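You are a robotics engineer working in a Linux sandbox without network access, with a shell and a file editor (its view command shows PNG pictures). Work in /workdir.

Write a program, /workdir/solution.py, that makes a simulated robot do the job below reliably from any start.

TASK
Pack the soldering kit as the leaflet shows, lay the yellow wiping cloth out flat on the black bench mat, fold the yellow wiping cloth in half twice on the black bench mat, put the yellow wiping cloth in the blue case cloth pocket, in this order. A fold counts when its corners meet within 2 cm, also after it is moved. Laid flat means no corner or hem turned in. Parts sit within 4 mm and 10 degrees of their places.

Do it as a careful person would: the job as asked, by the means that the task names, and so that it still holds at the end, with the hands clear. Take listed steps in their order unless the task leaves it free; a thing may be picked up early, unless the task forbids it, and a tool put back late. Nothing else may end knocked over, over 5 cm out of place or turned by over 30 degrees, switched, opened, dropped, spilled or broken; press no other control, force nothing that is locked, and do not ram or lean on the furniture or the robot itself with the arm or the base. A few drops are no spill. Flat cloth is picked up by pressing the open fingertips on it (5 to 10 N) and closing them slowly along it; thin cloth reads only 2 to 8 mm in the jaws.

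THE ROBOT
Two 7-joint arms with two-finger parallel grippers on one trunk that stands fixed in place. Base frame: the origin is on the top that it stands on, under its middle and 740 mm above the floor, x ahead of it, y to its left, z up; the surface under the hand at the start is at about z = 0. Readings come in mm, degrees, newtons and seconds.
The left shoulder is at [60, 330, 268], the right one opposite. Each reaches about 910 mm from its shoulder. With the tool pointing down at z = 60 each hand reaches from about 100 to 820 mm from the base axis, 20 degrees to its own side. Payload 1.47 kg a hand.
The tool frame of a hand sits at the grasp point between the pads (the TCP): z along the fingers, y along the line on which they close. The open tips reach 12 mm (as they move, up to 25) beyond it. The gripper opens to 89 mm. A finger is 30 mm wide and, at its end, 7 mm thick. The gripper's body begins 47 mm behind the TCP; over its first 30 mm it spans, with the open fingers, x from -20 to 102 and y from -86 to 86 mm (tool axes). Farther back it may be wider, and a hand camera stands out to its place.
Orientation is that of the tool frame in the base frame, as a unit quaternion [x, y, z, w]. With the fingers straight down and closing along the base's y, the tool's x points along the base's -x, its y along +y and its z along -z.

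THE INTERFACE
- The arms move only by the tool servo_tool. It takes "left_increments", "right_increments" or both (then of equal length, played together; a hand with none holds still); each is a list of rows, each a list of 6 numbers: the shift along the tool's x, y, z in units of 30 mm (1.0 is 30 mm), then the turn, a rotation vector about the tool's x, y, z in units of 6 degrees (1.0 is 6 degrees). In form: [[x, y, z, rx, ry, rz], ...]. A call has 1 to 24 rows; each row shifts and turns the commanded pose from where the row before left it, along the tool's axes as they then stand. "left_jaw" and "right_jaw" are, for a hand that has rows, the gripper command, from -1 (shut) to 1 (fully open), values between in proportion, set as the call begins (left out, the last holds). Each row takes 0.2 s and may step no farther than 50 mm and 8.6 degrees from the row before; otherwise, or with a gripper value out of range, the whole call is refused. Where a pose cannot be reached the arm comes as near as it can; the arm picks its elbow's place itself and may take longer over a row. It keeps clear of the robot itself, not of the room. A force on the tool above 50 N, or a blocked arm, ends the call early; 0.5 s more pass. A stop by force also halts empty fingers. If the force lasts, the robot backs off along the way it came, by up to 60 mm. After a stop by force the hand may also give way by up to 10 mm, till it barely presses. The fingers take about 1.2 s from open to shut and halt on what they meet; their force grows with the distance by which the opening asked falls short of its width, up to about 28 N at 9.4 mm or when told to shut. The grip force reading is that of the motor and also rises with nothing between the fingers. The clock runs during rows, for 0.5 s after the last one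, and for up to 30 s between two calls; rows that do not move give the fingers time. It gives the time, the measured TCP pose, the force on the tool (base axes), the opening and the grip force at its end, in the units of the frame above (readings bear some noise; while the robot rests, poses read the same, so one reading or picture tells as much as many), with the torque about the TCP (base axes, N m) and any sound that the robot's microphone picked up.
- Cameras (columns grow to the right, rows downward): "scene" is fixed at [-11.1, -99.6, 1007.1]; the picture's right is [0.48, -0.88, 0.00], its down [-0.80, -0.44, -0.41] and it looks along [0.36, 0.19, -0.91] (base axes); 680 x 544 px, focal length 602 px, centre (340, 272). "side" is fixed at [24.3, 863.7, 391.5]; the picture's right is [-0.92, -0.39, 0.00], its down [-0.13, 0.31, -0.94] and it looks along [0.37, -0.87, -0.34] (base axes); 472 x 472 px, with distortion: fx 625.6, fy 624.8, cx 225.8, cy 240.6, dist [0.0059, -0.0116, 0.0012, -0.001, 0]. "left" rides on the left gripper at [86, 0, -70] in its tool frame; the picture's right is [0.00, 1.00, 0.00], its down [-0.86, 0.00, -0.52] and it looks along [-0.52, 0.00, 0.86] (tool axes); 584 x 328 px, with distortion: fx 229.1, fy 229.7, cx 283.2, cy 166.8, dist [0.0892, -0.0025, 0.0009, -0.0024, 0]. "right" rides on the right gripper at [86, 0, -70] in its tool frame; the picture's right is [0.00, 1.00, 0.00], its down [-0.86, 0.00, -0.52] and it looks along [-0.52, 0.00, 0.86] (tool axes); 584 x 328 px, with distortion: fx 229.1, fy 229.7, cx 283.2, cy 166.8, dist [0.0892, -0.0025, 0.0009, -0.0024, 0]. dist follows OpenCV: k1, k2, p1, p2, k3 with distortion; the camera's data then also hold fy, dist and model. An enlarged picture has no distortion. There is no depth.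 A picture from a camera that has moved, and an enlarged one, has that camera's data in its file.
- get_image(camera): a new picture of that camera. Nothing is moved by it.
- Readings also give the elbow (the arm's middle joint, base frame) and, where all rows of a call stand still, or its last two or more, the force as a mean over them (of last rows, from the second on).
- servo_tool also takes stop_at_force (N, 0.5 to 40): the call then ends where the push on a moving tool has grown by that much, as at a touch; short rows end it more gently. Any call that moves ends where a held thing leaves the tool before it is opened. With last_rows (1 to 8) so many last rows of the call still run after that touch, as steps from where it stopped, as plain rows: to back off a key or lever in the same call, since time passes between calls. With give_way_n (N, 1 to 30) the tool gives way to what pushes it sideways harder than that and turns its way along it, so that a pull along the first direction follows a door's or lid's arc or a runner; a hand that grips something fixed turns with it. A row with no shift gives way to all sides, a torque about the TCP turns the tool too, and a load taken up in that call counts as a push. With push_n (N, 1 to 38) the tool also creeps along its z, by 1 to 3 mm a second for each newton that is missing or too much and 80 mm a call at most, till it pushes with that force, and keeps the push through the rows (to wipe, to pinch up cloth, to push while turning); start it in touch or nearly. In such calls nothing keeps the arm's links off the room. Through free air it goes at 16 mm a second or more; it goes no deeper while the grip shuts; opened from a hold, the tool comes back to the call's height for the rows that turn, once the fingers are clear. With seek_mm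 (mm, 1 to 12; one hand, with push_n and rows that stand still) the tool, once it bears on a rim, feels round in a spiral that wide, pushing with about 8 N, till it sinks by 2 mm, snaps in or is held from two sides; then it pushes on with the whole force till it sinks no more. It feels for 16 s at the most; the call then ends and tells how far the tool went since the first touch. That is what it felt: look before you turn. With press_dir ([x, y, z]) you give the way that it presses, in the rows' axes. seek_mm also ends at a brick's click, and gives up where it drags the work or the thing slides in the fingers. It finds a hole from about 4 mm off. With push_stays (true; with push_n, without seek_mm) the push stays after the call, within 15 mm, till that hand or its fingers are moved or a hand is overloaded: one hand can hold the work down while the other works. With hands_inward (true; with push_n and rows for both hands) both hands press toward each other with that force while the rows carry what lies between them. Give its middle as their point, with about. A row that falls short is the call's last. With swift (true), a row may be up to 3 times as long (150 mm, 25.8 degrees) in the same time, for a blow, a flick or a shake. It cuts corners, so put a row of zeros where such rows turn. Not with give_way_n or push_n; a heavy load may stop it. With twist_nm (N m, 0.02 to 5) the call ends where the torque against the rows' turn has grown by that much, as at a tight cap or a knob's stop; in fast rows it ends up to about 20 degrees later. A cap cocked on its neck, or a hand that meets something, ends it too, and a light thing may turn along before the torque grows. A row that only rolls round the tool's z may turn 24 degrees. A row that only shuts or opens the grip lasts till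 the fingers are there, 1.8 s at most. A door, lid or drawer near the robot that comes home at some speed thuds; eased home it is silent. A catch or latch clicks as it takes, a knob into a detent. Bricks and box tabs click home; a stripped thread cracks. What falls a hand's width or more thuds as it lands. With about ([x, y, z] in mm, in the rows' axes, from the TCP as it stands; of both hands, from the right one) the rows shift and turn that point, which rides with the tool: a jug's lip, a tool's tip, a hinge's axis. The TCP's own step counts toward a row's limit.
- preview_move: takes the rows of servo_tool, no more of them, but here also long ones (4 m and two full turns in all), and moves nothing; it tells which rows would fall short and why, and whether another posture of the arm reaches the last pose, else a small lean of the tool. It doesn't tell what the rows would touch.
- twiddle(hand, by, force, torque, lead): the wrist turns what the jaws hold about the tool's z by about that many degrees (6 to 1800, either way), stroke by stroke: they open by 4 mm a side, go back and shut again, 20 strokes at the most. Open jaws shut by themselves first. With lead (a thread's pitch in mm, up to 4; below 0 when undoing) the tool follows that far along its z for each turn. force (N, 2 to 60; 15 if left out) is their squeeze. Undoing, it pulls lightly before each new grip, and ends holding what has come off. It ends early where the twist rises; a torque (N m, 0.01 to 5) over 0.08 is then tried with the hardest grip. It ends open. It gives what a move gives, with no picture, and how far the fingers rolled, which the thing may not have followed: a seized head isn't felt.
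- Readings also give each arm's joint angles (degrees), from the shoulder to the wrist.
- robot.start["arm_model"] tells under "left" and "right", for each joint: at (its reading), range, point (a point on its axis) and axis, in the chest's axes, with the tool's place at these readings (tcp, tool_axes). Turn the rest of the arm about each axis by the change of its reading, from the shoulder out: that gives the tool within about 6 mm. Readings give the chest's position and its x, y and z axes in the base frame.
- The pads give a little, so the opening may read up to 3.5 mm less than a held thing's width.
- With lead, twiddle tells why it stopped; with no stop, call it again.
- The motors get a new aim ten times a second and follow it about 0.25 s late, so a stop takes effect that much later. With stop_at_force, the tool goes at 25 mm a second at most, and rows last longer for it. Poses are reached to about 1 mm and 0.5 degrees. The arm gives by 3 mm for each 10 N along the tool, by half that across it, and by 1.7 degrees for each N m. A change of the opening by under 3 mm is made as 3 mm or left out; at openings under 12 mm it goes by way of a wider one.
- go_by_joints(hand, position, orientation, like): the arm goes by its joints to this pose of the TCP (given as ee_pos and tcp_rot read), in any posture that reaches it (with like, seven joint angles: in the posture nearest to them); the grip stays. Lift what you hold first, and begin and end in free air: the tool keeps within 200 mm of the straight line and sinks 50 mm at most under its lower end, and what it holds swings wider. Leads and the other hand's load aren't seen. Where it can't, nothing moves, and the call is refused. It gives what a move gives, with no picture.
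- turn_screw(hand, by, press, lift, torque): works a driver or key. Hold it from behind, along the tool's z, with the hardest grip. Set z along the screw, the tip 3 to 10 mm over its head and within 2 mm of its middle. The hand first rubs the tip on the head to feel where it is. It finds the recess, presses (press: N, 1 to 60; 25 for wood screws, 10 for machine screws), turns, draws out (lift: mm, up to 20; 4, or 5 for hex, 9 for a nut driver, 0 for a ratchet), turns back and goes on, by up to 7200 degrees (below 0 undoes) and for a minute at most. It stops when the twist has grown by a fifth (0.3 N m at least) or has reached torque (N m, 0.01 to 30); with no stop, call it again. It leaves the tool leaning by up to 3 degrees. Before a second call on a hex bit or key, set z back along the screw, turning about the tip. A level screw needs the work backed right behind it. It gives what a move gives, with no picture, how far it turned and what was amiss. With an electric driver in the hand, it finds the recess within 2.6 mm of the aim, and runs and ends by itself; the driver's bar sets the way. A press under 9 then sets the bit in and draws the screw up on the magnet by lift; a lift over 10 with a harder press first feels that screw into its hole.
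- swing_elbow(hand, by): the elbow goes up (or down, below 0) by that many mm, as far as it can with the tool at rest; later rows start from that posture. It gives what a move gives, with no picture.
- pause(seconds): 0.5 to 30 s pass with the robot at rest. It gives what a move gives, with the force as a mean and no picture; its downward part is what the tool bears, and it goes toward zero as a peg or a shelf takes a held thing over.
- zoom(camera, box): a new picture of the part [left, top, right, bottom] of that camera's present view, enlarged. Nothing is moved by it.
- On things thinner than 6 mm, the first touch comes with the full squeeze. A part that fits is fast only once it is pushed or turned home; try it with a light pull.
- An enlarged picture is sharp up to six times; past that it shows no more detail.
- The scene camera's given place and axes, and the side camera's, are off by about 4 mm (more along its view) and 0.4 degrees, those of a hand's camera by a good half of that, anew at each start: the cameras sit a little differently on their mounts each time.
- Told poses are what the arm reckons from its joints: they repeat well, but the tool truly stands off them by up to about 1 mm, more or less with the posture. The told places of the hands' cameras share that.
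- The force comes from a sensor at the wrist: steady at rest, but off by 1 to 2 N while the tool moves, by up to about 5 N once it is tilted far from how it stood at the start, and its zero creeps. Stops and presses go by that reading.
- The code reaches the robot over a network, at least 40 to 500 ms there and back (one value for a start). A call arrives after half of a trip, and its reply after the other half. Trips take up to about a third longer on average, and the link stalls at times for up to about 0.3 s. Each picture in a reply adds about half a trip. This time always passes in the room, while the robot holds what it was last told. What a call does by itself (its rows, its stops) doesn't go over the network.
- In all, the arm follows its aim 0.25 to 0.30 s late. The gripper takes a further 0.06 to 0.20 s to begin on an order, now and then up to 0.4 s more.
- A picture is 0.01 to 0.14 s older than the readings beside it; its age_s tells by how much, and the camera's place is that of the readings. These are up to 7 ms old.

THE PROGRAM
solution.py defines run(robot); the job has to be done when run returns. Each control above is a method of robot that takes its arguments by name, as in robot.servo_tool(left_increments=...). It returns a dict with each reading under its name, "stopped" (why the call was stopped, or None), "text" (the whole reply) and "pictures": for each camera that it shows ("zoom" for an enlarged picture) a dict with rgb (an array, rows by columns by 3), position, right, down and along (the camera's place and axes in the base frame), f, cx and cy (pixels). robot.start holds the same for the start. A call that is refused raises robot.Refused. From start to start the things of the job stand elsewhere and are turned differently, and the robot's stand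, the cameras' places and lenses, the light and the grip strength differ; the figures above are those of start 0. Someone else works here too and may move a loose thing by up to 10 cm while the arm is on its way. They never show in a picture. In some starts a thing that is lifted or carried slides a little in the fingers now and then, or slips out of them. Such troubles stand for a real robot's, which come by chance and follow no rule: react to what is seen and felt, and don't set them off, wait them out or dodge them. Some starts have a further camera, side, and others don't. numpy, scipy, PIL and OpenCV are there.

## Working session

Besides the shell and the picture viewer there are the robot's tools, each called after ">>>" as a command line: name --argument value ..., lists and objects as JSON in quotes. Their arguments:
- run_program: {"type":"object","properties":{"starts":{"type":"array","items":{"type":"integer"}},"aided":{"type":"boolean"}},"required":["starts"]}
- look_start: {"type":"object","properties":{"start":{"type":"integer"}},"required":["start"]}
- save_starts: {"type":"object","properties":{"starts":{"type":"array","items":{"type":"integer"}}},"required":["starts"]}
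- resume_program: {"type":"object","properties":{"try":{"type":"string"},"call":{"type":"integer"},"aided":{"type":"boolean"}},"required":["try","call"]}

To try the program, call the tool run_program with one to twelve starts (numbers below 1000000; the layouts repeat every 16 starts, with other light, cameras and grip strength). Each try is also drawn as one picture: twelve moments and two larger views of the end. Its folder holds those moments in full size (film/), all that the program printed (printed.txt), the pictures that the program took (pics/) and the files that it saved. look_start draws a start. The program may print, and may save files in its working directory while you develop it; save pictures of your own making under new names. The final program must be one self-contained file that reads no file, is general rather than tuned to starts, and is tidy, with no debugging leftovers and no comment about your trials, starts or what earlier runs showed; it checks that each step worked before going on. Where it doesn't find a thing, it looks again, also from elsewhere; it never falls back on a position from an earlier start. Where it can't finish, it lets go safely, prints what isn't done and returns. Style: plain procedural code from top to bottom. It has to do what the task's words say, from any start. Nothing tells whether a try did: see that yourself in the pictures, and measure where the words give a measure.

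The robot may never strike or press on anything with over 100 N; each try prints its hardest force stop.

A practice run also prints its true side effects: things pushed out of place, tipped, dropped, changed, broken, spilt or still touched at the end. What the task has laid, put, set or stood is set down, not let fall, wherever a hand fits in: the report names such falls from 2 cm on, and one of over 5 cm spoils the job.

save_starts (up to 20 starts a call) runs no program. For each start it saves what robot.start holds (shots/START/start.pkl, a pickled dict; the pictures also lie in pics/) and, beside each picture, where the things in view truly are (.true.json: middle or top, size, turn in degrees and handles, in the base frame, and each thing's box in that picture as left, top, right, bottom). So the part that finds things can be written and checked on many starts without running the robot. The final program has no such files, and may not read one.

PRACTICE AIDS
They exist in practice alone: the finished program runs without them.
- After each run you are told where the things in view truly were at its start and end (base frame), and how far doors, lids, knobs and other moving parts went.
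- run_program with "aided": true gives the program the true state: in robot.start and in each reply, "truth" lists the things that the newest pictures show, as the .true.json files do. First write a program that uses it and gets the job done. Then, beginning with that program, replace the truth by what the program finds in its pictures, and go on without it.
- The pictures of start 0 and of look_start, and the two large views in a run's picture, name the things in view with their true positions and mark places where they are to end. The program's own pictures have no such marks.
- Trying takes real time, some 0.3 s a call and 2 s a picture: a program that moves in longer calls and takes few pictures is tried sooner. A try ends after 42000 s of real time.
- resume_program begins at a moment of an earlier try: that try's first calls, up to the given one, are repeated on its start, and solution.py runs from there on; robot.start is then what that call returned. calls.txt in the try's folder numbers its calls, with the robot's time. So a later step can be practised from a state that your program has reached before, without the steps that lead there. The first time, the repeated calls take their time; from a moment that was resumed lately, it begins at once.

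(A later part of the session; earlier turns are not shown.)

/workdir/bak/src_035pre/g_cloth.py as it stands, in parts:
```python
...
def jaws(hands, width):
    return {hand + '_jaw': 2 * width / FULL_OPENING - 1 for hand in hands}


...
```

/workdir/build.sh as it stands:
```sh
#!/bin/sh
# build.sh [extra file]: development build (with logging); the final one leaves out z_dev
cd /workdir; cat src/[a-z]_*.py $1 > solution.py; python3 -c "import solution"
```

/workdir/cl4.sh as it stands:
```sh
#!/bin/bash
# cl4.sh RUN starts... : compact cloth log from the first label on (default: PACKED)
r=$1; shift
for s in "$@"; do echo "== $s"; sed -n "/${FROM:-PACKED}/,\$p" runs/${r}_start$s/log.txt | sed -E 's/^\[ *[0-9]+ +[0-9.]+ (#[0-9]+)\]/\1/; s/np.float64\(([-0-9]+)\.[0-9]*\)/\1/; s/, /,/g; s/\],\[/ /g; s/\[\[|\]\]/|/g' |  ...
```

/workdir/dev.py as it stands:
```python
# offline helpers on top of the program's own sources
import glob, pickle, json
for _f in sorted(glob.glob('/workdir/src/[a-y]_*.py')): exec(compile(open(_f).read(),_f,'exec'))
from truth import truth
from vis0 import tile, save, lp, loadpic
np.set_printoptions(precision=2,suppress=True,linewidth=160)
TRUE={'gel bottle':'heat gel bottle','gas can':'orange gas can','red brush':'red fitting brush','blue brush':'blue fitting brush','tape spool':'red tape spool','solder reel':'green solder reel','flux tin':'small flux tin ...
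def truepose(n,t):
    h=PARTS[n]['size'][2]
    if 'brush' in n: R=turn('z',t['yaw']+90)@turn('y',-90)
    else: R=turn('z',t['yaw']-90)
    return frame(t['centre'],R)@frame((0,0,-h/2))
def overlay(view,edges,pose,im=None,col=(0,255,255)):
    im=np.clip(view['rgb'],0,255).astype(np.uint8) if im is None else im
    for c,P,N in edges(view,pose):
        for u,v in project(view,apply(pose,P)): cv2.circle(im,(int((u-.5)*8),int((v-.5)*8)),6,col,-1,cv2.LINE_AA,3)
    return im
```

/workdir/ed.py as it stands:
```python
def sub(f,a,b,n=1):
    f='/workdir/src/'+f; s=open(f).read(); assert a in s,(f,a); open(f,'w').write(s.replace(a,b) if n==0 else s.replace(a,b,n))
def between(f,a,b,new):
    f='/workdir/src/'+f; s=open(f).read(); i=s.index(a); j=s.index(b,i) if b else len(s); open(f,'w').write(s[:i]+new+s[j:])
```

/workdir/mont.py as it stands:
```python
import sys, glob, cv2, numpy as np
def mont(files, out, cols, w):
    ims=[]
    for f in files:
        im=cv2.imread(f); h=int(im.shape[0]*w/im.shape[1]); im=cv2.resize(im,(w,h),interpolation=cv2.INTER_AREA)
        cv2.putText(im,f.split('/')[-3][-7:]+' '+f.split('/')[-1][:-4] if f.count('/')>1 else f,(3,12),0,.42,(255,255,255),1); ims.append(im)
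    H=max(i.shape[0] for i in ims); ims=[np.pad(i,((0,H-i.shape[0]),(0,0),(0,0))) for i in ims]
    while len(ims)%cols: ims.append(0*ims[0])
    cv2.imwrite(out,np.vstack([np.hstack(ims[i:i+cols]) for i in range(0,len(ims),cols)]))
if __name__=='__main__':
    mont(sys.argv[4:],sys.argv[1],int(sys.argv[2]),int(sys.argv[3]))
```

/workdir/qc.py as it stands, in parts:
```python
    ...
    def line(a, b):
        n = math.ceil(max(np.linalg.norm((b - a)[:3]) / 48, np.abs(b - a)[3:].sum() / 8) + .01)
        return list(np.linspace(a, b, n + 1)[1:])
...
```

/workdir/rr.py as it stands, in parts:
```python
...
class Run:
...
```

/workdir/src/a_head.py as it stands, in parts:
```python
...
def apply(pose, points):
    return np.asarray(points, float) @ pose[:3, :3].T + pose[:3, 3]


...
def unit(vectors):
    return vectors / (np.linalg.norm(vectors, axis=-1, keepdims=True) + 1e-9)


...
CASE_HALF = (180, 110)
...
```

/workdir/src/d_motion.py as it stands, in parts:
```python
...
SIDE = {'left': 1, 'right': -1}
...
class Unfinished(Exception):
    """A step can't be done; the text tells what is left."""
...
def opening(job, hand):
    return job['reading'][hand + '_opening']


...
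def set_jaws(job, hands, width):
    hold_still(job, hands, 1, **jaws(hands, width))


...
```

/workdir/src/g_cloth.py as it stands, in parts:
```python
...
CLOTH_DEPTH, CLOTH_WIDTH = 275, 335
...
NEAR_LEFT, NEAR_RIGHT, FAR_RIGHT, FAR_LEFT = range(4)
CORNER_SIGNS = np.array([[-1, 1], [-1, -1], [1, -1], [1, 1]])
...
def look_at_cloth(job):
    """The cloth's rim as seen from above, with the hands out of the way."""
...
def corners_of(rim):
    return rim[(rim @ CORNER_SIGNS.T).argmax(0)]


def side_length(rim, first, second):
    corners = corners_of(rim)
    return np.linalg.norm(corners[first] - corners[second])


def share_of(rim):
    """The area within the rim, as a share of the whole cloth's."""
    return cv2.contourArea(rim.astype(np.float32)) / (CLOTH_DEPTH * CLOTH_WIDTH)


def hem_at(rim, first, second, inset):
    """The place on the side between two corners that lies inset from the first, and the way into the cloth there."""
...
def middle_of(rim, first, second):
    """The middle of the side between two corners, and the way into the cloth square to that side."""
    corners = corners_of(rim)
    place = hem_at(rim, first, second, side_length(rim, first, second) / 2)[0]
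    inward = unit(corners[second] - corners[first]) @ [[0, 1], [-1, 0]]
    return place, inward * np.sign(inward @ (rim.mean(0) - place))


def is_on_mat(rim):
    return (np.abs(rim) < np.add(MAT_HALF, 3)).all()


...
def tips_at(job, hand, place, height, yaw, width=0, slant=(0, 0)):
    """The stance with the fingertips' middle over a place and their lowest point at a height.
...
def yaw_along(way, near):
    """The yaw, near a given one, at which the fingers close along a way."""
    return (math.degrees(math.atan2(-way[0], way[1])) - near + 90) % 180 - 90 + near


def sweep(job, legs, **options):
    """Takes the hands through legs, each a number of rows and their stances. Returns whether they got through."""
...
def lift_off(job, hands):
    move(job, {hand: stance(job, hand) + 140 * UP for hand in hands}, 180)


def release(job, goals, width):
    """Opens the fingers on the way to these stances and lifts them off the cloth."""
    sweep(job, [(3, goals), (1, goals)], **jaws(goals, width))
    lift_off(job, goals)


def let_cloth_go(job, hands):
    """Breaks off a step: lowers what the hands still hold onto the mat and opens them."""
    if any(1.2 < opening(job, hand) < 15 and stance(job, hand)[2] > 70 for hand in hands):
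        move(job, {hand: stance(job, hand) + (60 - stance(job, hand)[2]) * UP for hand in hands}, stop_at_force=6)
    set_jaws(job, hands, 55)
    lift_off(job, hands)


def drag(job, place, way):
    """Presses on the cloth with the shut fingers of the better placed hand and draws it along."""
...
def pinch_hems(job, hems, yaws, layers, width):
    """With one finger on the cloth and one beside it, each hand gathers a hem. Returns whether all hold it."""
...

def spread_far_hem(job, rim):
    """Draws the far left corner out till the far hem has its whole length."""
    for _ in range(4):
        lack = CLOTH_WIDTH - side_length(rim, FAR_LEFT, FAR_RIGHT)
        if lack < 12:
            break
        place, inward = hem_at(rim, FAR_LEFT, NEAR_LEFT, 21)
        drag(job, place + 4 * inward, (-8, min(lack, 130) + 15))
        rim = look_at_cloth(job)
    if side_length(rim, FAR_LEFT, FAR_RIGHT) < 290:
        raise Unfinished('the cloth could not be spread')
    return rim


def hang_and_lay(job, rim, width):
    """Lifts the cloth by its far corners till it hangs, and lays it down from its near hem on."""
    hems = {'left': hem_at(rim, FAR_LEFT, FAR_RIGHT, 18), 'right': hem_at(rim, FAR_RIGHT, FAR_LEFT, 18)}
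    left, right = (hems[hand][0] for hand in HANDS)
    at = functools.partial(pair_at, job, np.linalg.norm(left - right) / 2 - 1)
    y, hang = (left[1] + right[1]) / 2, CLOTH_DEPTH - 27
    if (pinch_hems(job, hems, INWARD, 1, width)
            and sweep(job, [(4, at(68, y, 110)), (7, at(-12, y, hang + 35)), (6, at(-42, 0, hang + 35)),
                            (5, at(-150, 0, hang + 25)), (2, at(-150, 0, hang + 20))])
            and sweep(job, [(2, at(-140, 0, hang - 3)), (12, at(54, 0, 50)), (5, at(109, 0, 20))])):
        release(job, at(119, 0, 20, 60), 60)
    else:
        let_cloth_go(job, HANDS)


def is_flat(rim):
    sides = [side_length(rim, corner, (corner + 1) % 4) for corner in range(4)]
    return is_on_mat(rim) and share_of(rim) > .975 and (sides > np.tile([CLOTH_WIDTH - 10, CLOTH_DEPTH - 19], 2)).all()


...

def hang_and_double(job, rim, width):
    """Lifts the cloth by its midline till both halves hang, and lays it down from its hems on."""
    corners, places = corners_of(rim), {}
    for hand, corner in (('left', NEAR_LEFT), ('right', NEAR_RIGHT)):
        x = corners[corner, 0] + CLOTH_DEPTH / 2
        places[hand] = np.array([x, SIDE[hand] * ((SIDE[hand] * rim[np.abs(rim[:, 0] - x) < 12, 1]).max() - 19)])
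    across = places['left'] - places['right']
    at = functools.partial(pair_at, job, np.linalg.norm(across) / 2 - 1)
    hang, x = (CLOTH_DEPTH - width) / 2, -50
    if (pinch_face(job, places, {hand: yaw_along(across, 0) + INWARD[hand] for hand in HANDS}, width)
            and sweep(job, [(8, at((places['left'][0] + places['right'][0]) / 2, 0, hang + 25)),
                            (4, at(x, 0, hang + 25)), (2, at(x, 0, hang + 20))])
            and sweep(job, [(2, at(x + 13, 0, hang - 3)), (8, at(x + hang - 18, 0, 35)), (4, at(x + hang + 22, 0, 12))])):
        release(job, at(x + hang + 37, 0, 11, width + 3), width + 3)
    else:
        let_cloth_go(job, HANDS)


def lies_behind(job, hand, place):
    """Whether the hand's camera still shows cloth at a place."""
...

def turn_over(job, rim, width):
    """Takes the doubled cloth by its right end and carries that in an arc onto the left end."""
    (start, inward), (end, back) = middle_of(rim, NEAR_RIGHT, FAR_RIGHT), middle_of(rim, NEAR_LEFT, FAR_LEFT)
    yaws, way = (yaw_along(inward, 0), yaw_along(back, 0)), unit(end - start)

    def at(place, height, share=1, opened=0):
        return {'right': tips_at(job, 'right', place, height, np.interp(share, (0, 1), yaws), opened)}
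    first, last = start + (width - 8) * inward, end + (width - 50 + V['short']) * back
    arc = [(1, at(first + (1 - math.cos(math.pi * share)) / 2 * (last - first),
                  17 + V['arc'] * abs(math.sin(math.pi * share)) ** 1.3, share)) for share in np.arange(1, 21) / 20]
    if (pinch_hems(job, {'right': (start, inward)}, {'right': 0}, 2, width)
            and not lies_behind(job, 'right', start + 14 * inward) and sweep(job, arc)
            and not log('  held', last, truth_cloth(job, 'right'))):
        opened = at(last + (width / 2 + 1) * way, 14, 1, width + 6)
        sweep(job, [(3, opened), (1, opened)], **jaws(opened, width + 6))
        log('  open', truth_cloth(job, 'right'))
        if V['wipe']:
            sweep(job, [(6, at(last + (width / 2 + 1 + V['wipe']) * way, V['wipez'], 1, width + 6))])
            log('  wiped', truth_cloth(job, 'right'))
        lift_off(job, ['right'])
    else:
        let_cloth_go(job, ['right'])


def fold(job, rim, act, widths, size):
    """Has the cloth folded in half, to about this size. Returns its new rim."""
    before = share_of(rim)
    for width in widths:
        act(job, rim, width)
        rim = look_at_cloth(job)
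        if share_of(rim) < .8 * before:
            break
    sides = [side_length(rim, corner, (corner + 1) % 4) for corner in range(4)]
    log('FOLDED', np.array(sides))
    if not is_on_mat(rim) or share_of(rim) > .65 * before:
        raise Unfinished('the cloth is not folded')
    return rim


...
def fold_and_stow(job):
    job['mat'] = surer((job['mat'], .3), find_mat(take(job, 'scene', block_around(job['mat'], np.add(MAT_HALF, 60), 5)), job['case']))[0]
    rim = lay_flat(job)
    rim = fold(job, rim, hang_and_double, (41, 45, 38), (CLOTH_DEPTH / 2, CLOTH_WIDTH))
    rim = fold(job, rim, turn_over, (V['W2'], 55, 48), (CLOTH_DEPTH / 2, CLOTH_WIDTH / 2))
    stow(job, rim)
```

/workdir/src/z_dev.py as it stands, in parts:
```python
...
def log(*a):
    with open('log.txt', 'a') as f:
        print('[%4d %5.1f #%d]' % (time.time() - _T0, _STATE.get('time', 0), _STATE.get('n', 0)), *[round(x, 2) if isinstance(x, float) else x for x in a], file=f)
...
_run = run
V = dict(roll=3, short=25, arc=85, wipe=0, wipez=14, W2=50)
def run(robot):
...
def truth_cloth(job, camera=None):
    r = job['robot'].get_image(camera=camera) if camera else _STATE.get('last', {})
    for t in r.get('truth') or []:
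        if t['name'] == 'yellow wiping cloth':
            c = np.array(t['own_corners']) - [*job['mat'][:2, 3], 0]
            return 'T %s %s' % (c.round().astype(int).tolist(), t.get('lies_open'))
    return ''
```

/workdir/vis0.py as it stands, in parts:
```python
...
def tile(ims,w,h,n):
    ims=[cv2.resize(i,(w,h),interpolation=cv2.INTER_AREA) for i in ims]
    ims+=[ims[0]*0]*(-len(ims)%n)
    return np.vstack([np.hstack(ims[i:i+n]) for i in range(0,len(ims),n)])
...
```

View /workdir/v/a.png

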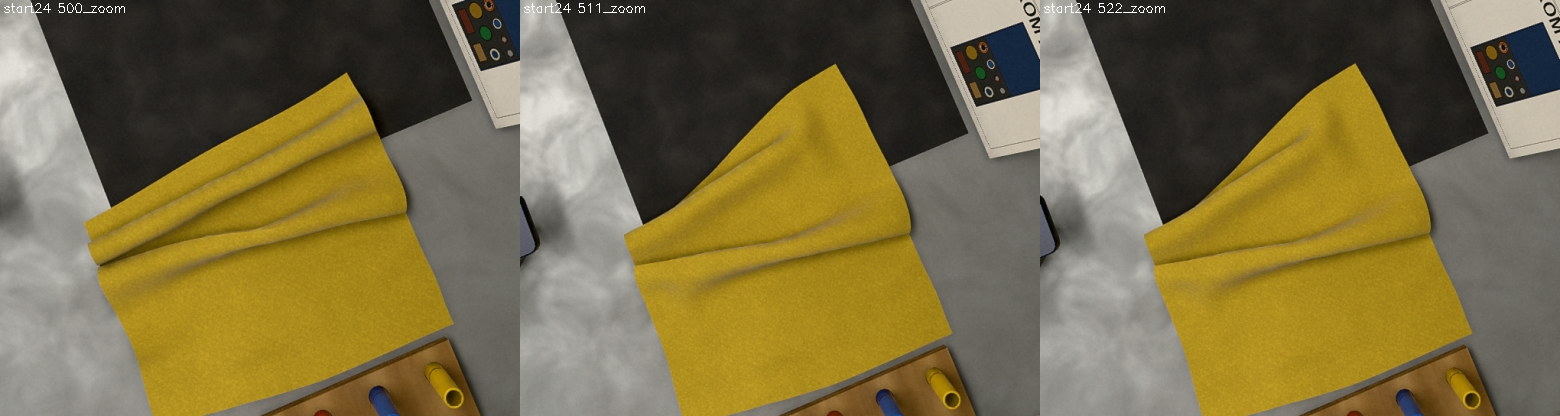

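```bash
cd /workdir; cat > t45.py <<'E'
import re,glob,ast,numpy as np
np.set_printoptions(precision=1,suppress=True,linewidth=200)
for d in sorted(glob.glob('runs/03[57]_start*')):
    L=open(d+'/log.txt').read().splitlines(); S={int(l.split()[0][1:]):l for l in open(d+'/spy.txt')}
    def val(n,k): return np.array(ast.literal_eval(re.search(k+r': (\[[^]]*\])',S[n]).group(1)))
    def T(l):
        m=re.search(r'T (\[\[.*\]\])',l); return np.array(ast.literal_eval(m.group(1))) if m else None
    for i,l in enumerate(L):
        if '  drag' in l:
            n=int(re.search(r'#(\d+)',l).group(1)); hand=l.split('drag ')[1].split()[0]
            a=[T(x) for x in L[:i] if ' cloth ' in x][-1]; b=[T(x) for x in L[i:] if ' cloth ' in x]
            if not b or a is None or b[0] is None: continue
            b=b[0]; p0,p1=val(n-1,hand+'_ee_pos'),val(n,hand+'_ee_pos')
            k=3 if p1[1]>p0[1] else 1
            maty={3:100,8:100,5:-150,11:-200,15:-100}.get(int(d.split('start')[1])%16,0)
            print(d[5:],hand[0],k,'rel',p0[:2]-[322.5,maty]-a[k][:2],'z',p0[2],p1[2],'go',round(p1[1]-p0[1]),'moved',(b-a)[k][:2],'F',val(n-1,hand+'_force')[2],val(n,hand+'_force')[1:], 'STOP' if 'stopped' in S[n] else '')
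E
python3 t45.py
```

```text
035_start0 r 3 rel [-16.6  -7.9] z 28.0 28.2 go 116 moved [ -9 112] F 6.1 [-3.4  5. ] 
035_start0 l 1 rel [24.   7.8] z 28.0 28.1 go -31 moved [  0 -21] F 8.0 [0.5 2.2] 
035_start14 r 3 rel [-21.9  -6.6] z 27.9 27.9 go 121 moved [ -8 116] F 9.5 [-3.8  6. ] 
035_start14 l 1 rel [22.1  7.4] z 27.8 28.0 go -22 moved [ -1 -21] F 7.0 [3.3 4.3] 
035_start15 r 3 rel [-20.9  -4.7] z 27.9 27.7 go 117 moved [ -8 115] F 5.8 [-5.1  7.2] 
035_start15 l 1 rel [21. 12.] z 27.5 27.4 go -23 moved [  1 -22] F 5.4 [3.7 5.4] 
035_start17 r 3 rel [-20.9  -6.1] z 27.6 27.6 go 114 moved [-10 112] F 7.4 [-4.1  5.5] 
035_start17 l 1 rel [23.4  5.6] z 28.0 28.0 go -20 moved [ -1 -14] F 7.3 [1.1 2.5] 
035_start19 r 3 rel [-23.4  -6.6] z 27.7 27.3 go 118 moved [-10 109] F 7.2 [-3.1  4.4] 
035_start19 l 1 rel [19.6 10.8] z 27.9 28.0 go -19 moved [ 0 -6] F 8.6 [ 3.4 14.2] 
035_start20 r 3 rel [-19.7  -7. ] z 28.3 28.5 go 120 moved [ -8 117] F 7.1 [-3.4  4.4] 
035_start20 l 1 rel [26.   9.1] z 27.9 28.4 go -24 moved [  0 -11] F 6.3 [-0.6  0.5] 
035_start27 r 3 rel [-24.   -4.8] z 27.6 27.8 go 119 moved [ -8 119] F 7.8 [-3.7  5. ] 
035_start27 l 1 rel [19.9 12.8] z 28.1 27.9 go -22 moved [  0 -23] F 6.7 [4.4 5.2] 
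035_start38 r 3 rel [-23.9  -6.9] z 28.1 27.9 go 117 moved [ -8 114] F 3.2 [-3.   5.5] 
035_start38 l 1 rel [19.2  9.7] z 27.6 27.2 go -25 moved [ -1 -16] F 6.8 [3.  8.5] 
035_start39 r 3 rel [-22.1  -5.6] z 28.2 28.1 go 118 moved [ -8 116] F 7.3 [-3.8  5.2] 
035_start39 l 1 rel [19.6 11.5] z 28.1 28.0 go -21 moved [  0 -12] F 7.6 [1.4 3.5] 
035_start40 r 3 rel [-21.6  -2.7] z 28.1 27.0 go 117 moved [-3 49] F 6.3 [-5.   6.1] 
035_start40 l 3 rel [-18.7  -3.7] z 28.0 28.0 go 66 moved [-9 61] F 2.9 [-4.4  6.2] 
035_start40 l 1 rel [22.9 15.5] z 28.7 28.6 go 0 moved [ 0 -1] F 1.8 [0.  1.1] STOP
035_start40 l 1 rel [23.  16.3] z 28.2 28.7 go -26 moved [ 0 -7] F 7.2 [0.1 0.6] 
035_start41 r 3 rel [-24.   -4.7] z 27.8 27.9 go 118 moved [ -8 116] F 7.7 [-3.8  4.8] 
035_start41 l 3 rel [-24.7   6.6] z 28.8 28.4 go 28 moved [ 6 20] F 5.4 [-3.6  5.8] 
035_start41 l 3 rel [-22.8  -3. ] z 28.1 28.0 go 27 moved [ 0 21] F 8.7 [-4.2  5.8] 
035_start5 r 3 rel [-20.2  -6.2] z 27.2 27.3 go 117 moved [ -9 116] F 6.3 [-4.8  6.7] 
035_start5 l 1 rel [21.3  9. ] z 26.9 27.2 go -26 moved [  0 -25] F 6.7 [3.4 5.1] 
037_start10 r 3 rel [-16.6  -4.3] z 27.3 27.3 go 118 moved [-10 109] F 6.9 [-3.1  4. ] 
037_start10 l 1 rel [24.9 12.3] z 28.6 28.6 go -22 moved [  0 -19] F 6.9 [3.9 5.9] 
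037_start12 r 3 rel [-23.5  -7.5] z 27.9 27.8 go 117 moved [ -8 116] F 8.6 [-4.2  5.3] 
037_start12 l 1 rel [20.2  9.8] z 27.7 27.8 go -22 moved [  0 -19] F 7.2 [2.9 2.1] 
037_start16 r 3 rel [-17.   -7.6] z 27.3 27.2 go 116 moved [ -9 113] F 7.4 [-3.8  3.7] 
037_start16 l 1 rel [24.7  8.6] z 27.2 27.5 go -23 moved [  0 -15] F 7.5 [1.3 2.2] 
037_start21 r 3 rel [-22.5  -5.1] z 27.8 27.6 go 117 moved [ -8 116] F 9.3 [-3.6  5.5] 
037_start21 l 1 rel [20.2 11.5] z 27.9 27.8 go -22 moved [  0 -21] F 7.2 [4.2 5.8] 
037_start24 r 3 rel [-23.9  -8. ] z 27.9 26.5 go 116 moved [-2 48] F 6.9 [-5.1  6.4] 
037_start24 l 3 rel [-23.7  -7.7] z 27.8 26.5 go 68 moved [0 0] F 16.9 [-4.8  5.1] 
037_start24 l 3 rel [-24.3  -7.2] z 28.0 26.6 go 66 moved [0 1] F 8.3 [-3.8  4.1] 
037_start24 l 3 rel [-23.5  -8. ] z 27.8 26.6 go 65 moved [0 0] F 7.6 [-5.3  5.9] 
037_start33 r 3 rel [-19.4  -6. ] z 28.2 27.8 go 118 moved [-11 115] F 2.2 [-3.   4.6] 
037_start33 l 1 rel [23.7 10.6] z 28.0 27.8 go -25 moved [ -1 -11] F 8.8 [2.2 3.3] 
037_start35 r 3 rel [-24.2  -6. ] z 28.3 28.0 go 116 moved [ -7 114] F 7.3 [-4.1  5.1] 
037_start35 l 1 rel [17.3 12. ] z 28.8 28.7 go -23 moved [ 0 -9] F 4.0 [0.1 1.9] 
037_start43 r 3 rel [-18.   -4.5] z 27.5 27.5 go 119 moved [-10 117] F 9.0 [-4.2  7.5] 
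037_start43 l 1 rel [24.8 10.2] z 27.6 27.7 go -24 moved [  0 -24] F 6.8 [3.2 4.9] 
037_start46 r 3 rel [-21.1  -7.3] z 27.8 27.8 go 119 moved [ -8 119] F 6.8 [-4.7  5.9] 
037_start46 l 1 rel [23.5  7.8] z 27.9 28.2 go -18 moved [ -1 -17] F 8.5 [3.2 3.8] 
```

```bash
cd /workdir; for s in 10 12 16 21 33 43 46; do head -1 runs/037_start$s/log.txt | cut -c19-; ./cl4.sh 037 $s | awk '/FOLDED/{c++} c>=1 || /==/ {print; next} {last=$0}' | cut -c1-150; done
```

```text
{'roll': 3, 'short': 25, 'arc': 85, 'wipe': 0, 'wipez': 14, 'W2': 50}
== 10
#567 FOLDED [344.  138.  336.1 134.1]
#576   pinched 1 [(3.2,27.8)]
#577   behind 0.12 T |-33,168,9 -15,-162,33 -9,-163,28 -26,166,6| 0.48
#579   held [ 38.  144.4] T |-34,169,8 -18,111,34 -5,106,36 -26,167,5| 0.24
#581   open T |-34,169,4 -33,198,2 -30,184,8 -26,167,3| 0.28
#586 cloth |-31,197 -40,17 101,19 104,191| 0.272 T |-34,169,4 -33,198,2 -30,184,8 -26,167,3| 0.28
#586 FOLDED [180.2 142.  172.  136.1]
#586 NOT DONE the cloth is not folded
{'roll': 3, 'short': 25, 'arc': 85, 'wipe': 0, 'wipez': 14, 'W2': 50}
== 12
#413 FOLDED [342.  136.  334.  138.2]
#420   pinched 0 [(10.0,21.4)]
#421   behind 0.0 T |-32,176,6 -18,-155,28 -19,-163,16 -27,170,4| 0.49
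#423   held [ 34.1 145.3] T |-32,176,7 -20,117,35 59,-10,31 -27,170,5| 0.27
#425   open T |-32,176,5 -26,189,13 59,-11,29 -27,170,3| 0.28
#430 cloth |-27,190 -45,-7 96,18 104,168| 0.267 T |-32,176,4 -26,190,8 59,-12,29 -27,170,3| 0.28
#430 FOLDED [198.8 144.4 150.2 133.8]
#437   pinched 0 [(8.0,19.9)]
#440   turned T |136,106,31 115,102,19 59,150,173 116,125,25| 0.09
#450 cloth |36,414 32,262 168,258 166,430| 0.249 T |170,257,5 148,242,13 75,432,17 153,256,6| 0.27
#450 DONE
{'roll': 3, 'short': 25, 'arc': 110, 'wipe': 30, 'wipez': 16, 'W2': 50}
== 16
#365 FOLDED [340.1 134.  338.  138.1]
#372   pinched 0 [(3.2,27.7)]
#373   behind 0.31 T |-32,174,6 -15,-155,39 -7,-157,27 -26,171,4| 0.48
#375   held [ 37.5 146.6] T |-33,173,6 -21,114,33 16,99,28 -26,171,4| 0.23
#377   open T |-33,173,4 -36,203,1 7,108,39 -26,171,3| 0.28
#379   wiped T |-33,173,4 -36,203,1 -35,186,6 -26,171,3| 0.29
#384 cloth |-36,200 -39,18 104,25 97,200| 0.271 T |-33,173,4 -36,203,1 -35,186,6 -26,171,3| 0.29
#384 FOLDED [182.  144.2 174.2 134. ]
#384 NOT DONE the cloth is not folded
{'roll': 3, 'short': 25, 'arc': 110, 'wipe': 30, 'wipez': 16, 'W2': 50}
== 21
#322 FOLDED [338.  128.1 334.1 138.4]
#329   pinched 0 [(3.1,27.7)]
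#330   behind 0.19 T |-35,171,9 -12,-156,22 -7,-156,16 -30,168,6| 0.47
#332   held [ 33.4 144.6] T |-35,172,7 -8,115,25 -13,122,14 -30,168,5| 0.23
#334   open T |-35,172,4 -26,209,6 -25,195,7 -30,168,3| 0.27
#336   wiped T |-35,172,4 -26,209,6 -25,195,7 -30,168,3| 0.27
#341 cloth |-25,207 -39,25 102,21 96,197| 0.268 T |-35,172,4 -26,209,6 -25,195,7 -30,168,3| 0.27
#341 FOLDED [182.5 142.1 176.1 122.4]
#341 NOT DONE the cloth is not folded
{'roll': 3, 'short': 25, 'arc': 80, 'wipe': 0, 'wipez': 14, 'W2': 68}
== 33
#327 FOLDED [344.  136.  338.  134.2]
#336   pinched 1 [(5.2,5.7)]
#337   behind 0.0 T |-34,169,9 -8,-148,26 5,-148,26 -26,168,6| 0.46
#339   held [ 35.2 128.3] T |-34,170,8 -14,97,27 -4,94,26 -26,168,6| 0.24
#341   open T |-34,170,7 -33,120,28 -17,104,21 -26,168,5| 0.25
#346 cloth |-33,169 -41,19 100,22 100,170| 0.224 T |-34,170,7 -33,120,28 -17,104,20 -26,168,5| 0.25
#346 FOLDED [150.2 142.  148.  134. ]
#353   pinched 0 [(4.1,8.0)]
#356   turned T |151,144,48 139,141,30 148,142,49 136,149,45| 0.07
#366 cloth |40,427 40,275 170,258 180,438| 0.265 T |179,276,5 170,257,5 181,273,5 164,275,5| 0.28
#366 DONE
{'roll': 3, 'short': 25, 'arc': 80, 'wipe': 0, 'wipez': 14, 'W2': 68}
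== 43
#333 FOLDED [336.  138.1 334.  140.1]
#342   pinched 1 [(5.5,16.7)]
#343   behind 0.22 T |-38,158,6 -3,-149,33 7,-137,31 -16,168,6| 0.44
#345   held [ 33.8 128. ] T |-38,158,5 -15,90,38 -3,98,34 -16,168,6| 0.23
#347   open T |-38,158,3 -29,101,22 -8,92,15 -16,168,5| 0.23
#352 cloth |-35,157 -31,21 106,31 106,157| 0.208 T |-38,158,3 -31,96,20 -10,90,8 -16,168,5| 0.23
#352 FOLDED [136.1 138.4 126.  142. ]
#359   pinched 0 [(3.5,27.6)]
#362   turned T |155,144,53 146,146,21 158,139,45 132,146,47| 0.08
#372 cloth |43,429 54,253 174,249 181,437| 0.272 T |183,288,5 173,247,5 178,266,7 160,284,5| 0.28
#372 DONE
{'roll': 3, 'short': 25, 'arc': 80, 'wipe': 0, 'wipez': 14, 'W2': 68}
== 46
#370 FOLDED [340.  134.  334.  136.1]
#379   pinched 1 [(3.2,28.2)]
#380   behind 0.18 T |-44,152,10 -10,-169,18 -10,-162,18 -28,170,9| 0.45
#382   held [ 32.4 126.2] T |-47,153,9 -22,90,21 -9,82,16 -28,170,8| 0.22
#384   open T |-47,154,4 -35,173,36 -14,85,16 -29,171,3| 0.24
#389 cloth |-38,181 -42,19 93,23 95,161| 0.231 T |-47,154,4 -36,174,35 -17,85,16 -29,171,3| 0.25
#389 FOLDED [162.  136.1 138.  135.5]
#396   pinched 0 [(3.5,28.2)]
#399   turned T |140,131,51 129,133,16 161,137,63 125,140,31| 0.09
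#409 cloth |41,431 55,255 159,247 179,437| 0.283 T |169,282,6 160,247,5 194,288,5 147,265,6| 0.3
#409 DONE
```

```bash
cd /workdir; ls runs/037_start46; grep -h "50 N\|force on the tool\|overload" runs/03[57]_start*/spy.txt | head -0; for f in runs/03[57]_start*/spy.txt; do python3 - $f <<'E'
import sys,re
for l in open(sys.argv[1]):
    if 'stopped' in l and 'stop_at_force' not in l and 'left the tool' not in l:
        print(sys.argv[1][5:-8], l[:110], re.findall(r'stopped[^|]*',l), re.findall(r'(?:left|right)_ee_pos[^|]*',l))
E
done | cut -c1-480
```

```text
calls.txt
film
film.png
job.pkl
log.txt
pics
printed.txt
solution.py
spy.txt
truth.txt
035_start19 #388 servo_tool real 25.0 sim 582.2 {'right_increments': 3, 'push_n': 8, 'right_jaw': -1.0} time: 582.2 | left ['stopped in row 3 (right hand): the force on the tool passed its limit at 50 N (the readings are from after the stop); the commanded pose is now the measured one\n'] ['left_ee_pos: [329.5, 589.9, 368.9] ', 'right_ee_pos: [359.0, -29.5, 28.6] ']
035_start39 #421 servo_tool real 16.7 sim 680.8 {'right_increments': 3, 'push_n': 8, 'right_jaw': -1.0} time: 680.8 | left ['stopped in row 3 (right hand): the force on the tool passed its limit at 50 N (the readings are from after the stop); the commanded pose is now the measured one\n'] ['left_ee_pos: [330.0, 589.9, 369.7] ', 'right_ee_pos: [359.3, -118.6, 28.9] ']
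035_start40 #297 servo_tool real 9.1 sim 437.2 {'left_increments': 10, 'push_n': 5} time: 437.2 | left_ee_pos: [202.3, -35 ['stopped in row 1 (left hand): the force on the tool passed its limit at 50 N (the readings are from after the stop); the commanded pose is now the measured one\n'] ['left_ee_pos: [202.3, -35.7, 28.6] ', 'right_ee_pos: [328.3, -590.8, 368.4] ']
037_start46 #376 servo_tool real 18.7 sim 677.0 {'right_increments': 3, 'push_n': 8, 'right_jaw': -1.0} time: 677.0 | left ['stopped in row 3 (right hand): the force on the tool passed its limit at 50 N (the readings are from after the stop); the commanded pose is now the measured one\n'] ['left_ee_pos: [330.0, 589.8, 371.4] ', 'right_ee_pos: [361.4, -126.3, 27.0] ']
```

```bash
cd /workdir; grep -n "^#37[4-8] " runs/037_start46/spy.txt | sed -E 's/left_[a-z_ ]*:[^|]*\| //g; s/right_(joint angles|elbow|tcp_rot)[^|]*\|//g' | cut -c1-520; sed -n '372,380p' runs/037_start46/calls.txt | cut -c1-250; tail -5 runs/037_start46/printed.txt; tail -3 runs/037_start46/calls.txt | cut -c1-200
```

```text
374:#374 servo_tool real 3.5 sim 674.2 {'right_increments': 2} time: 674.2 | right_ee_pos: [358.8, -138.8, 28.2] |  right_force: [0.0, -0.3, 0.6] | right_ft_torque: [0.03, 0.01, 0.01] | right_opening: 68.4 | right_grasp_force: 0.1 |   right joints allow a turn about the tool's z of: [360.0, -20.0] | chest position: [-0.2, 0.0, 268.0] | chest axes: [[1.0, 0.0, 0.0], [0.0, 1.0, 0.0], [0.0, 0.0, 1.0]]
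375:#375 servo_tool real 9.3 sim 675.6 {'right_increments': 3, 'push_n': 8} time: 675.6 | right_ee_pos: [358.5, -138.6, 21.8] |  right_force: [-4.6, -3.3, 11.8] | right_mean force: [-1.61, -1.2, 5.26] | right_ft_torque: [-0.26, 0.05, -0.09] | right_opening: 69.6 | right_grasp_force: 4.2 |   right joints allow a turn about the tool's z of: [360.0, -20.0] | chest position: [-0.2, 0.0, 268.0] | chest axes: [[1.0, 0.0, 0.0001], [0.0, 1.0, -0.0001], [-0.0001, 0.0001, 1.0]]
376:#376 servo_tool real 18.7 sim 677.0 {'right_increments': 3, 'push_n': 8, 'right_jaw': -1.0} time: 677.0 | right_ee_pos: [361.4, -126.3, 27.0] |  right_force: [-0.5, 1.4, 4.9] | right_ft_torque: [0.13, 0.08, -0.01] | right_opening: 40.3 | right_grasp_force: 1.0 |   right joints allow a turn about the tool's z of: [360.0, -20.0] | chest position: [-0.2, 0.0, 268.0] | chest axes: [[1.0, 0.0001, 0.0], [-0.0001, 1.0, 0.0], [0.0, 0.0, 1.0]] | stops so far: 1, the hardest at 50 N | stopped in row 3 (right hand): the f
377:#377 servo_tool real 31.4 sim 679.0 {'right_increments': 1, 'right_jaw': -0.004494382022471988} time: 679.0 | right_ee_pos: [361.3, -126.4, 27.6] |  right_force: [0.3, -0.4, 0.5] | right_mean force: [0.27, -0.88, 1.89] | right_ft_torque: [0.04, 0.07, 0.0] | right_opening: 44.4 | right_grasp_force: 0.3 |   right joints allow a turn about the tool's z of: [360.0, -20.0] | chest position: [-0.2, 0.0, 268.0] | chest axes: [[1.0, 0.0, 0.0], [0.0, 1.0, 0.0], [0.0, 0.0, 1.0]] | stops so far: 1, the hardest at 50 N
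378:#378 servo_tool real 26.6 sim 681.2 {'right_increments': 1, 'right_jaw': -1.0} time: 681.2 | right_ee_pos: [363.1, -126.4, 30.8] |  right_force: [-1.9, -3.0, 11.3] | right_mean force: [-0.66, -1.41, 5.21] | right_ft_torque: [-0.08, 0.13, -0.02] | right_opening: 7.2 | right_grasp_force: 15.9 |   right joints allow a turn about the tool's z of: [360.0, -20.0] | chest position: [-0.2, 0.0, 268.0] | chest axes: [[1.0, 0.0, 0.0001], [0.0, 1.0, -0.0001], [-0.0001, 0.0001, 1.0]] | stops so far: 1, the hardest at 50 N
372 671.4 s servo_tool
373 673.1 s servo_tool
374 674.2 s servo_tool
375 675.6 s servo_tool
376 677.0 s servo_tool
377 679.0 s servo_tool
378 681.2 s servo_tool
379 682.9 s servo_tool
380 683.0 s get_image
407 741.4 s servo_tool
408 741.5 s get_image
409 741.9 s zoom
```

```bash
cd /workdir; ./cl4.sh 035 41 | cut -c1-150; python3 - <<'E'
from rr import *
r=Run('037_start35'); f=[r.pics[n][1]+'.png' for n in (445,465,501)]
r=Run('035_start41'); ns=[n for n,t in r.log if t.startswith('cloth')]; f+=[r.pics[n][1]+'.png' for n in ns[1:4]]
print(*f, file=open('/tmp/f','w'))
E
python3 mont.py v/a.png 3 500 $(cat /tmp/f)
```

```text
== 41
#334 cloth |-145,-146 -155,-322 115,-350 124,-120| 0.618 T |-146,-149,3 -153,-328,1 120,-355,1 125,-120,4| 0.64
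#340   drag right (-8,119) None
#346 cloth |-125,-119 -133,-315 139,-338 115,-2| 0.787 T |-119,-145,3 -133,-320,1 144,-342,1 117,-4,4| 0.81
#353   pinched 0 [(2.3,20.7),(1.9,21.0)]
#364 cloth |-141,165 -139,-138 120,-168 124,161| 0.917 T |-140,165,3 -138,-141,3 122,-173,6 126,161,4| 0.92
#373   pinched 2 [(3.0,21.2),(2.3,20.7)]
#384 cloth |-115,180 -117,-149 130,-158 142,161| 0.871 T |-114,179,3 -115,-153,3 118,-156,3 144,158,3| 0.88
#390   drag left (-8,29) None
#396 cloth |-119,180 -111,-145 138,-144 146,179| 0.899 T |-119,180,3 -109,-149,3 121,-143,3 150,178,3| 0.91
#403   pinched 0 [(9.9,19.8),(2.3,21.1)]
#415 cloth |-147,153 -115,-161 136,-158 124,161| 0.858 T |-145,153,3 -112,-166,3 127,-161,3 126,161,6| 0.87
#421   drag left (-8,29) None
#427 cloth |-149,153 -111,-165 140,-144 122,183| 0.897 T |-148,153,3 -110,-168,3 115,-150,5 126,182,3| 0.92
#436   pinched 1 [(2.7,13.9),(10.3,21.4)]
#447 cloth |-141,155 -115,-175 132,-164 126,163| 0.897 T |-140,155,3 -113,-179,3 114,-166,4 129,163,3| 0.91
#447 NOT DONE the cloth does not lie flat
```

View /workdir/v/a.png

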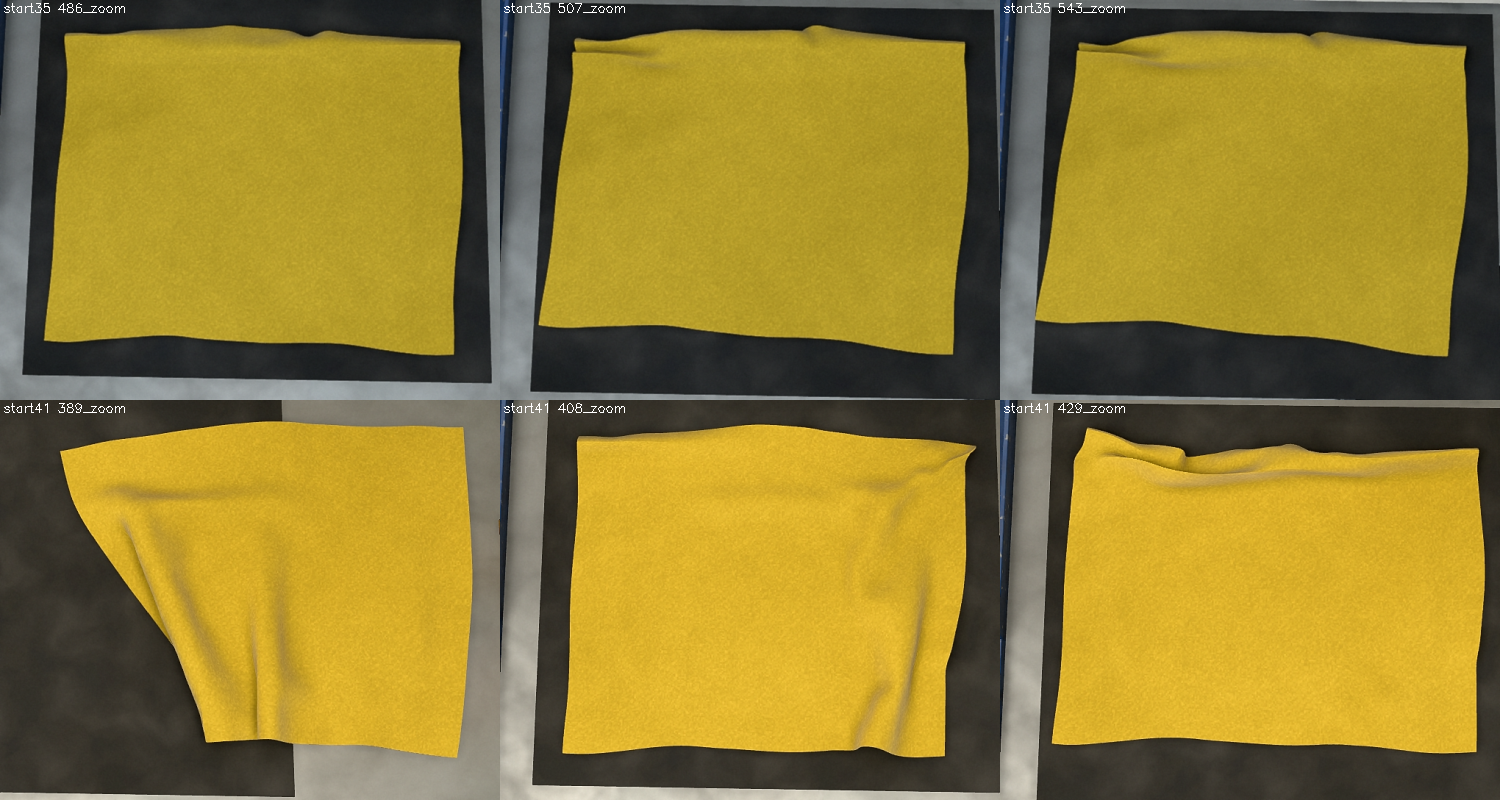

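```bash
cd /workdir; cp -r src bak/src_037; python3 - <<'E'
from ed import *
between('g_cloth.py','def spread_far_hem','def hang_and_lay','''def spread_far_hem(job, rim):
    """Draws the far left corner out till the far hem has its whole length."""
    for along, inset in ((21, 4), (18, 0), (21, -3), (30, 1), (16, 9)):
        lack = CLOTH_WIDTH - side_length(rim, FAR_LEFT, FAR_RIGHT)
        if lack < 12:
            break
        place, inward = hem_at(rim, FAR_LEFT, NEAR_LEFT, along)
        drag(job, place + inset * inward, (-8, min(lack, 130) + 15))
        rim = look_at_cloth(job)
    if side_length(rim, FAR_LEFT, FAR_RIGHT) < 290:
        raise Unfinished('the cloth could not be spread')
    return rim


''')
between('g_cloth.py','def is_flat','def hang_and_double','''def smooth_out(job, rim):
    """Draws corners outward till no side of the cloth falls short. Returns the new rim."""
    sides = ((NEAR_RIGHT, NEAR_LEFT, CLOTH_WIDTH), (FAR_LEFT, FAR_RIGHT, CLOTH_WIDTH - 4),
             (FAR_LEFT, NEAR_LEFT, CLOTH_DEPTH - 14), (FAR_RIGHT, NEAR_RIGHT, CLOTH_DEPTH - 14))
    for inset in (10, 6, 2, 8):
        lack, corner, opposite = max((full - side_length(rim, *ends), *ends) for *ends, full in sides)
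        if not 6 < lack < 70:
            break
        corners = corners_of(rim)
        way = unit(corners[corner] - corners[opposite])
        inside = -CORNER_SIGNS[corner] * (np.array([22, inset]) if abs(way[1]) > .7 else [inset + 8, 12])
        drag(job, corners[corner] + inside, (lack + 10) * way)
        rim = look_at_cloth(job)
    return rim


def is_flat(rim):
    sides = [side_length(rim, corner, (corner + 1) % 4) for corner in range(4)]
    return is_on_mat(rim) and share_of(rim) > .955 and (sides > np.tile([CLOTH_WIDTH - 12, CLOTH_DEPTH - 23], 2)).all()


def lay_flat(job):
    """Returns the rim of the cloth that lies flat on the mat."""
    rim = look_at_cloth(job)
    for width in (38, 36, 40, 34):
        hang_and_lay(job, spread_far_hem(job, rim), width)
        rim = look_at_cloth(job)
        if share_of(rim) > .85:
            rim = smooth_out(job, rim)
        if is_flat(rim):
            return rim
    raise Unfinished('the cloth does not lie flat')


''')
sub('g_cloth.py',"x = corners[corner, 0] + CLOTH_DEPTH / 2\n","x = corners[corner, 0] + CLOTH_DEPTH / 2 - 2 - SIDE[hand] * 2.6 * V['phi']\n")
sub('g_cloth.py',"""    hang, x = (CLOTH_DEPTH - width) / 2, -50
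""","""    hang, x, y = (CLOTH_DEPTH - width) / 2, -50, -10
""")
sub('g_cloth.py',"""(4, at(x, 0, hang + 25)), (2, at(x, 0, hang + 20))])
            and sweep(job, [(2, at(x + 13, 0, hang - 3)), (8, at(x + hang - 18, 0, 35)), (4, at(x + hang + 22, 0, 12))])):
        release(job, at(x + hang + 37, 0, 11, width + 3), width + 3)""","""(4, at(x, y, hang + 25)), (2, at(x, y, hang + 20))])
            and sweep(job, [(2, at(x + 13, y, hang - 3)), (8, at(x + hang - 18, y, 35)), (4, at(x + hang + 22, y, 12))])):
        release(job, at(x + hang + 37, y, 11, width + 3), width + 3)""")
between('g_cloth.py','def turn_over','def fold(','''def holds_both(job, hand):
    """Whether a pinch is shut on two layers. A crease that lies across the jaws is first let slip into line."""
    for extra in (4, 8):
        if opening(job, hand) > 6:
            set_jaws(job, [hand], opening(job, hand) + extra)
            set_jaws(job, [hand], 0)
            log('  unjam', opening(job, hand), job['reading'][hand + '_grasp_force'], truth_cloth(job, 'right'))
    return 2.7 < opening(job, hand) < 6


def turn_over(job, rim, width):
    """Takes the doubled cloth by its right end and carries that in an arc onto the left end."""
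    (start, inward), (end, back) = middle_of(rim, NEAR_RIGHT, FAR_RIGHT), middle_of(rim, NEAR_LEFT, FAR_LEFT)
    yaws, way = (yaw_along(inward, 0), yaw_along(back, 0)), unit(end - start)

    def at(place, height, share=1, opened=0):
        return {'right': tips_at(job, 'right', place, height, np.interp(share, (0, 1), yaws), opened)}
    first, last = start + (width - 8) * inward, end + (width - 50 + V['short']) * back
    arc = [(1, at(first + (1 - math.cos(math.pi * share)) / 2 * (last - first),
                  17 + V['arc'] * abs(math.sin(math.pi * share)) ** 1.3, share)) for share in np.arange(1, 21) / 20]
    if (pinch_hems(job, {'right': (start, inward)}, {'right': 0}, 2, width) and holds_both(job, 'right')
            and not lies_behind(job, 'right', start + 14 * inward) and sweep(job, arc)
            and not log('  held', last, truth_cloth(job, 'right'))):
        opened = at(last + (width / 2 + 1) * way, 14, 1, width + 6)
        sweep(job, [(3, opened), (1, opened)], **jaws(opened, width + 6))
        log('  open', truth_cloth(job, 'right'))
        wall = apply(np.linalg.inv(job['mat']) @ job['case'], (0, -CASE_HALF[1], 0))[1]
        wipe = min(V['wipe'], wall - last[1] - width - 20)
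        sweep(job, [(6, at(last + (width / 2 + 1 + wipe) * way, V['wipez'], 1, width + 6))])
        log('  wiped', wipe, truth_cloth(job, 'right'))
        lift_off(job, ['right'])
    else:
        let_cloth_go(job, ['right'])


''')
sub('g_cloth.py',"if not is_on_mat(rim) or share_of(rim) > .65 * before:","if share_of(rim) > .65 * before:")
sub('g_cloth.py',"(V['W2'], 55, 48)","(V['W2'], V['W3'], 48)")
sub('z_dev.py',"V = dict(roll=3, short=25, arc=85, wipe=0, wipez=14, W2=50)","V = dict(roll=3, short=47, arc=90, wipe=30, wipez=16, W2=50, W3=44, phi=0)")
E
cat > /tmp/e.py <<'E'
VARIANTS=[dict(),dict(phi=1,roll=5,W3=56),dict(phi=1,W2=54,W3=44),dict(phi=1.6,W2=46,W3=54)]
E
./build.sh /tmp/e.py; timeout 500 python3 mock.py 14; tail -22 /tmp/mock/x_start14/log.txt | cut -c1-170
```

```text
Not done: the cloth is not in the pocket
14 ok, sim 433
[  22 295.6 #357]   rewinding right [47.5, -19.4, -11.0, 120.8, -3.7, 78.3, -142.1]
[  22 295.6 #362] cloth [[-104, -130], [-131, -316], [138, -346], [101, -138]] 0.478 T [[-110, -134, 16], [-133, -318, 1], [139, -348, 1], [150, -119, 3]] 0.64
[  22 307.1 #371]   pinched 2 [(2.3, 0.1), (2.3, 0.0)]
[  22 326.4 #380]   rewinding right [47.5, -19.4, -11.0, 120.8, -3.7, 78.3, -142.1]
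[  22 326.4 #385] cloth [[-104, -130], [-131, -316], [138, -346], [101, -138]] 0.478 T [[-110, -134, 16], [-133, -318, 1], [139, -348, 1], [150, -119, 3]] 0.64
[  22 339.5 #392]   drag left [ -0.7 -22.8] None
[  22 350.4 #397]   rewinding right [47.5, -19.4, -11.0, 120.8, -3.7, 78.3, -142.1]
[  23 350.4 #402] cloth [[-104, -130], [-131, -316], [138, -346], [101, -138]] 0.478 T [[-110, -134, 16], [-133, -318, 1], [139, -348, 1], [150, -119, 3]] 0.64
[  23 361.3 #411]   pinched 2 [(2.3, 0.1), (2.3, 0.0)]
[  23 378.4 #420]   rewinding right [47.5, -19.4, -11.0, 120.8, -3.7, 78.3, -142.1]
[  23 378.4 #425] cloth [[-104, -130], [-131, -316], [138, -346], [101, -138]] 0.478 T [[-110, -134, 16], [-133, -318, 1], [139, -348, 1], [150, -119, 3]] 0.64
[  23 378.4 #425] FOLDED [338.  134.  344.  134.1]
[  23 389.1 #434]   pinched 1 [(2.3, 0.0)]
[  23 396.2 #439]   rewinding right [47.5, -19.4, -11.0, 120.8, -3.7, 78.3, -142.1]
[  23 396.2 #444] cloth [[-104, -130], [-131, -316], [138, -346], [101, -138]] 0.478 T [[-110, -134, 16], [-133, -318, 1], [139, -348, 1], [150, -119, 3]] 0.64
[  23 396.2 #444] FOLDED [170.8 126.3 181.2 144. ]
[  23 408.3 #453]   pinched 1 [(2.3, 0.1)]
[  23 416.5 #456]   turned T [[-110, -134, 16], [-133, -318, 1], [139, -348, 1], [150, -119, 3]] 0.64
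[  23 433.1 #464]   rewinding right [47.5, -19.4, -11.0, 120.8, -3.7, 78.3, -142.1]
[  23 433.1 #469] cloth [[-104, -130], [-131, -316], [138, -346], [101, -138]] 0.478 T [[-110, -134, 16], [-133, -318, 1], [139, -348, 1], [150, -119, 3]] 0.64
[  23 433.1 #469] NOT DONE the cloth is not in the pocket
[  23 433.1 #469]   rewinding right [47.5, -19.4, -11.0, 120.8, -3.7, 78.3, -142.1]
```

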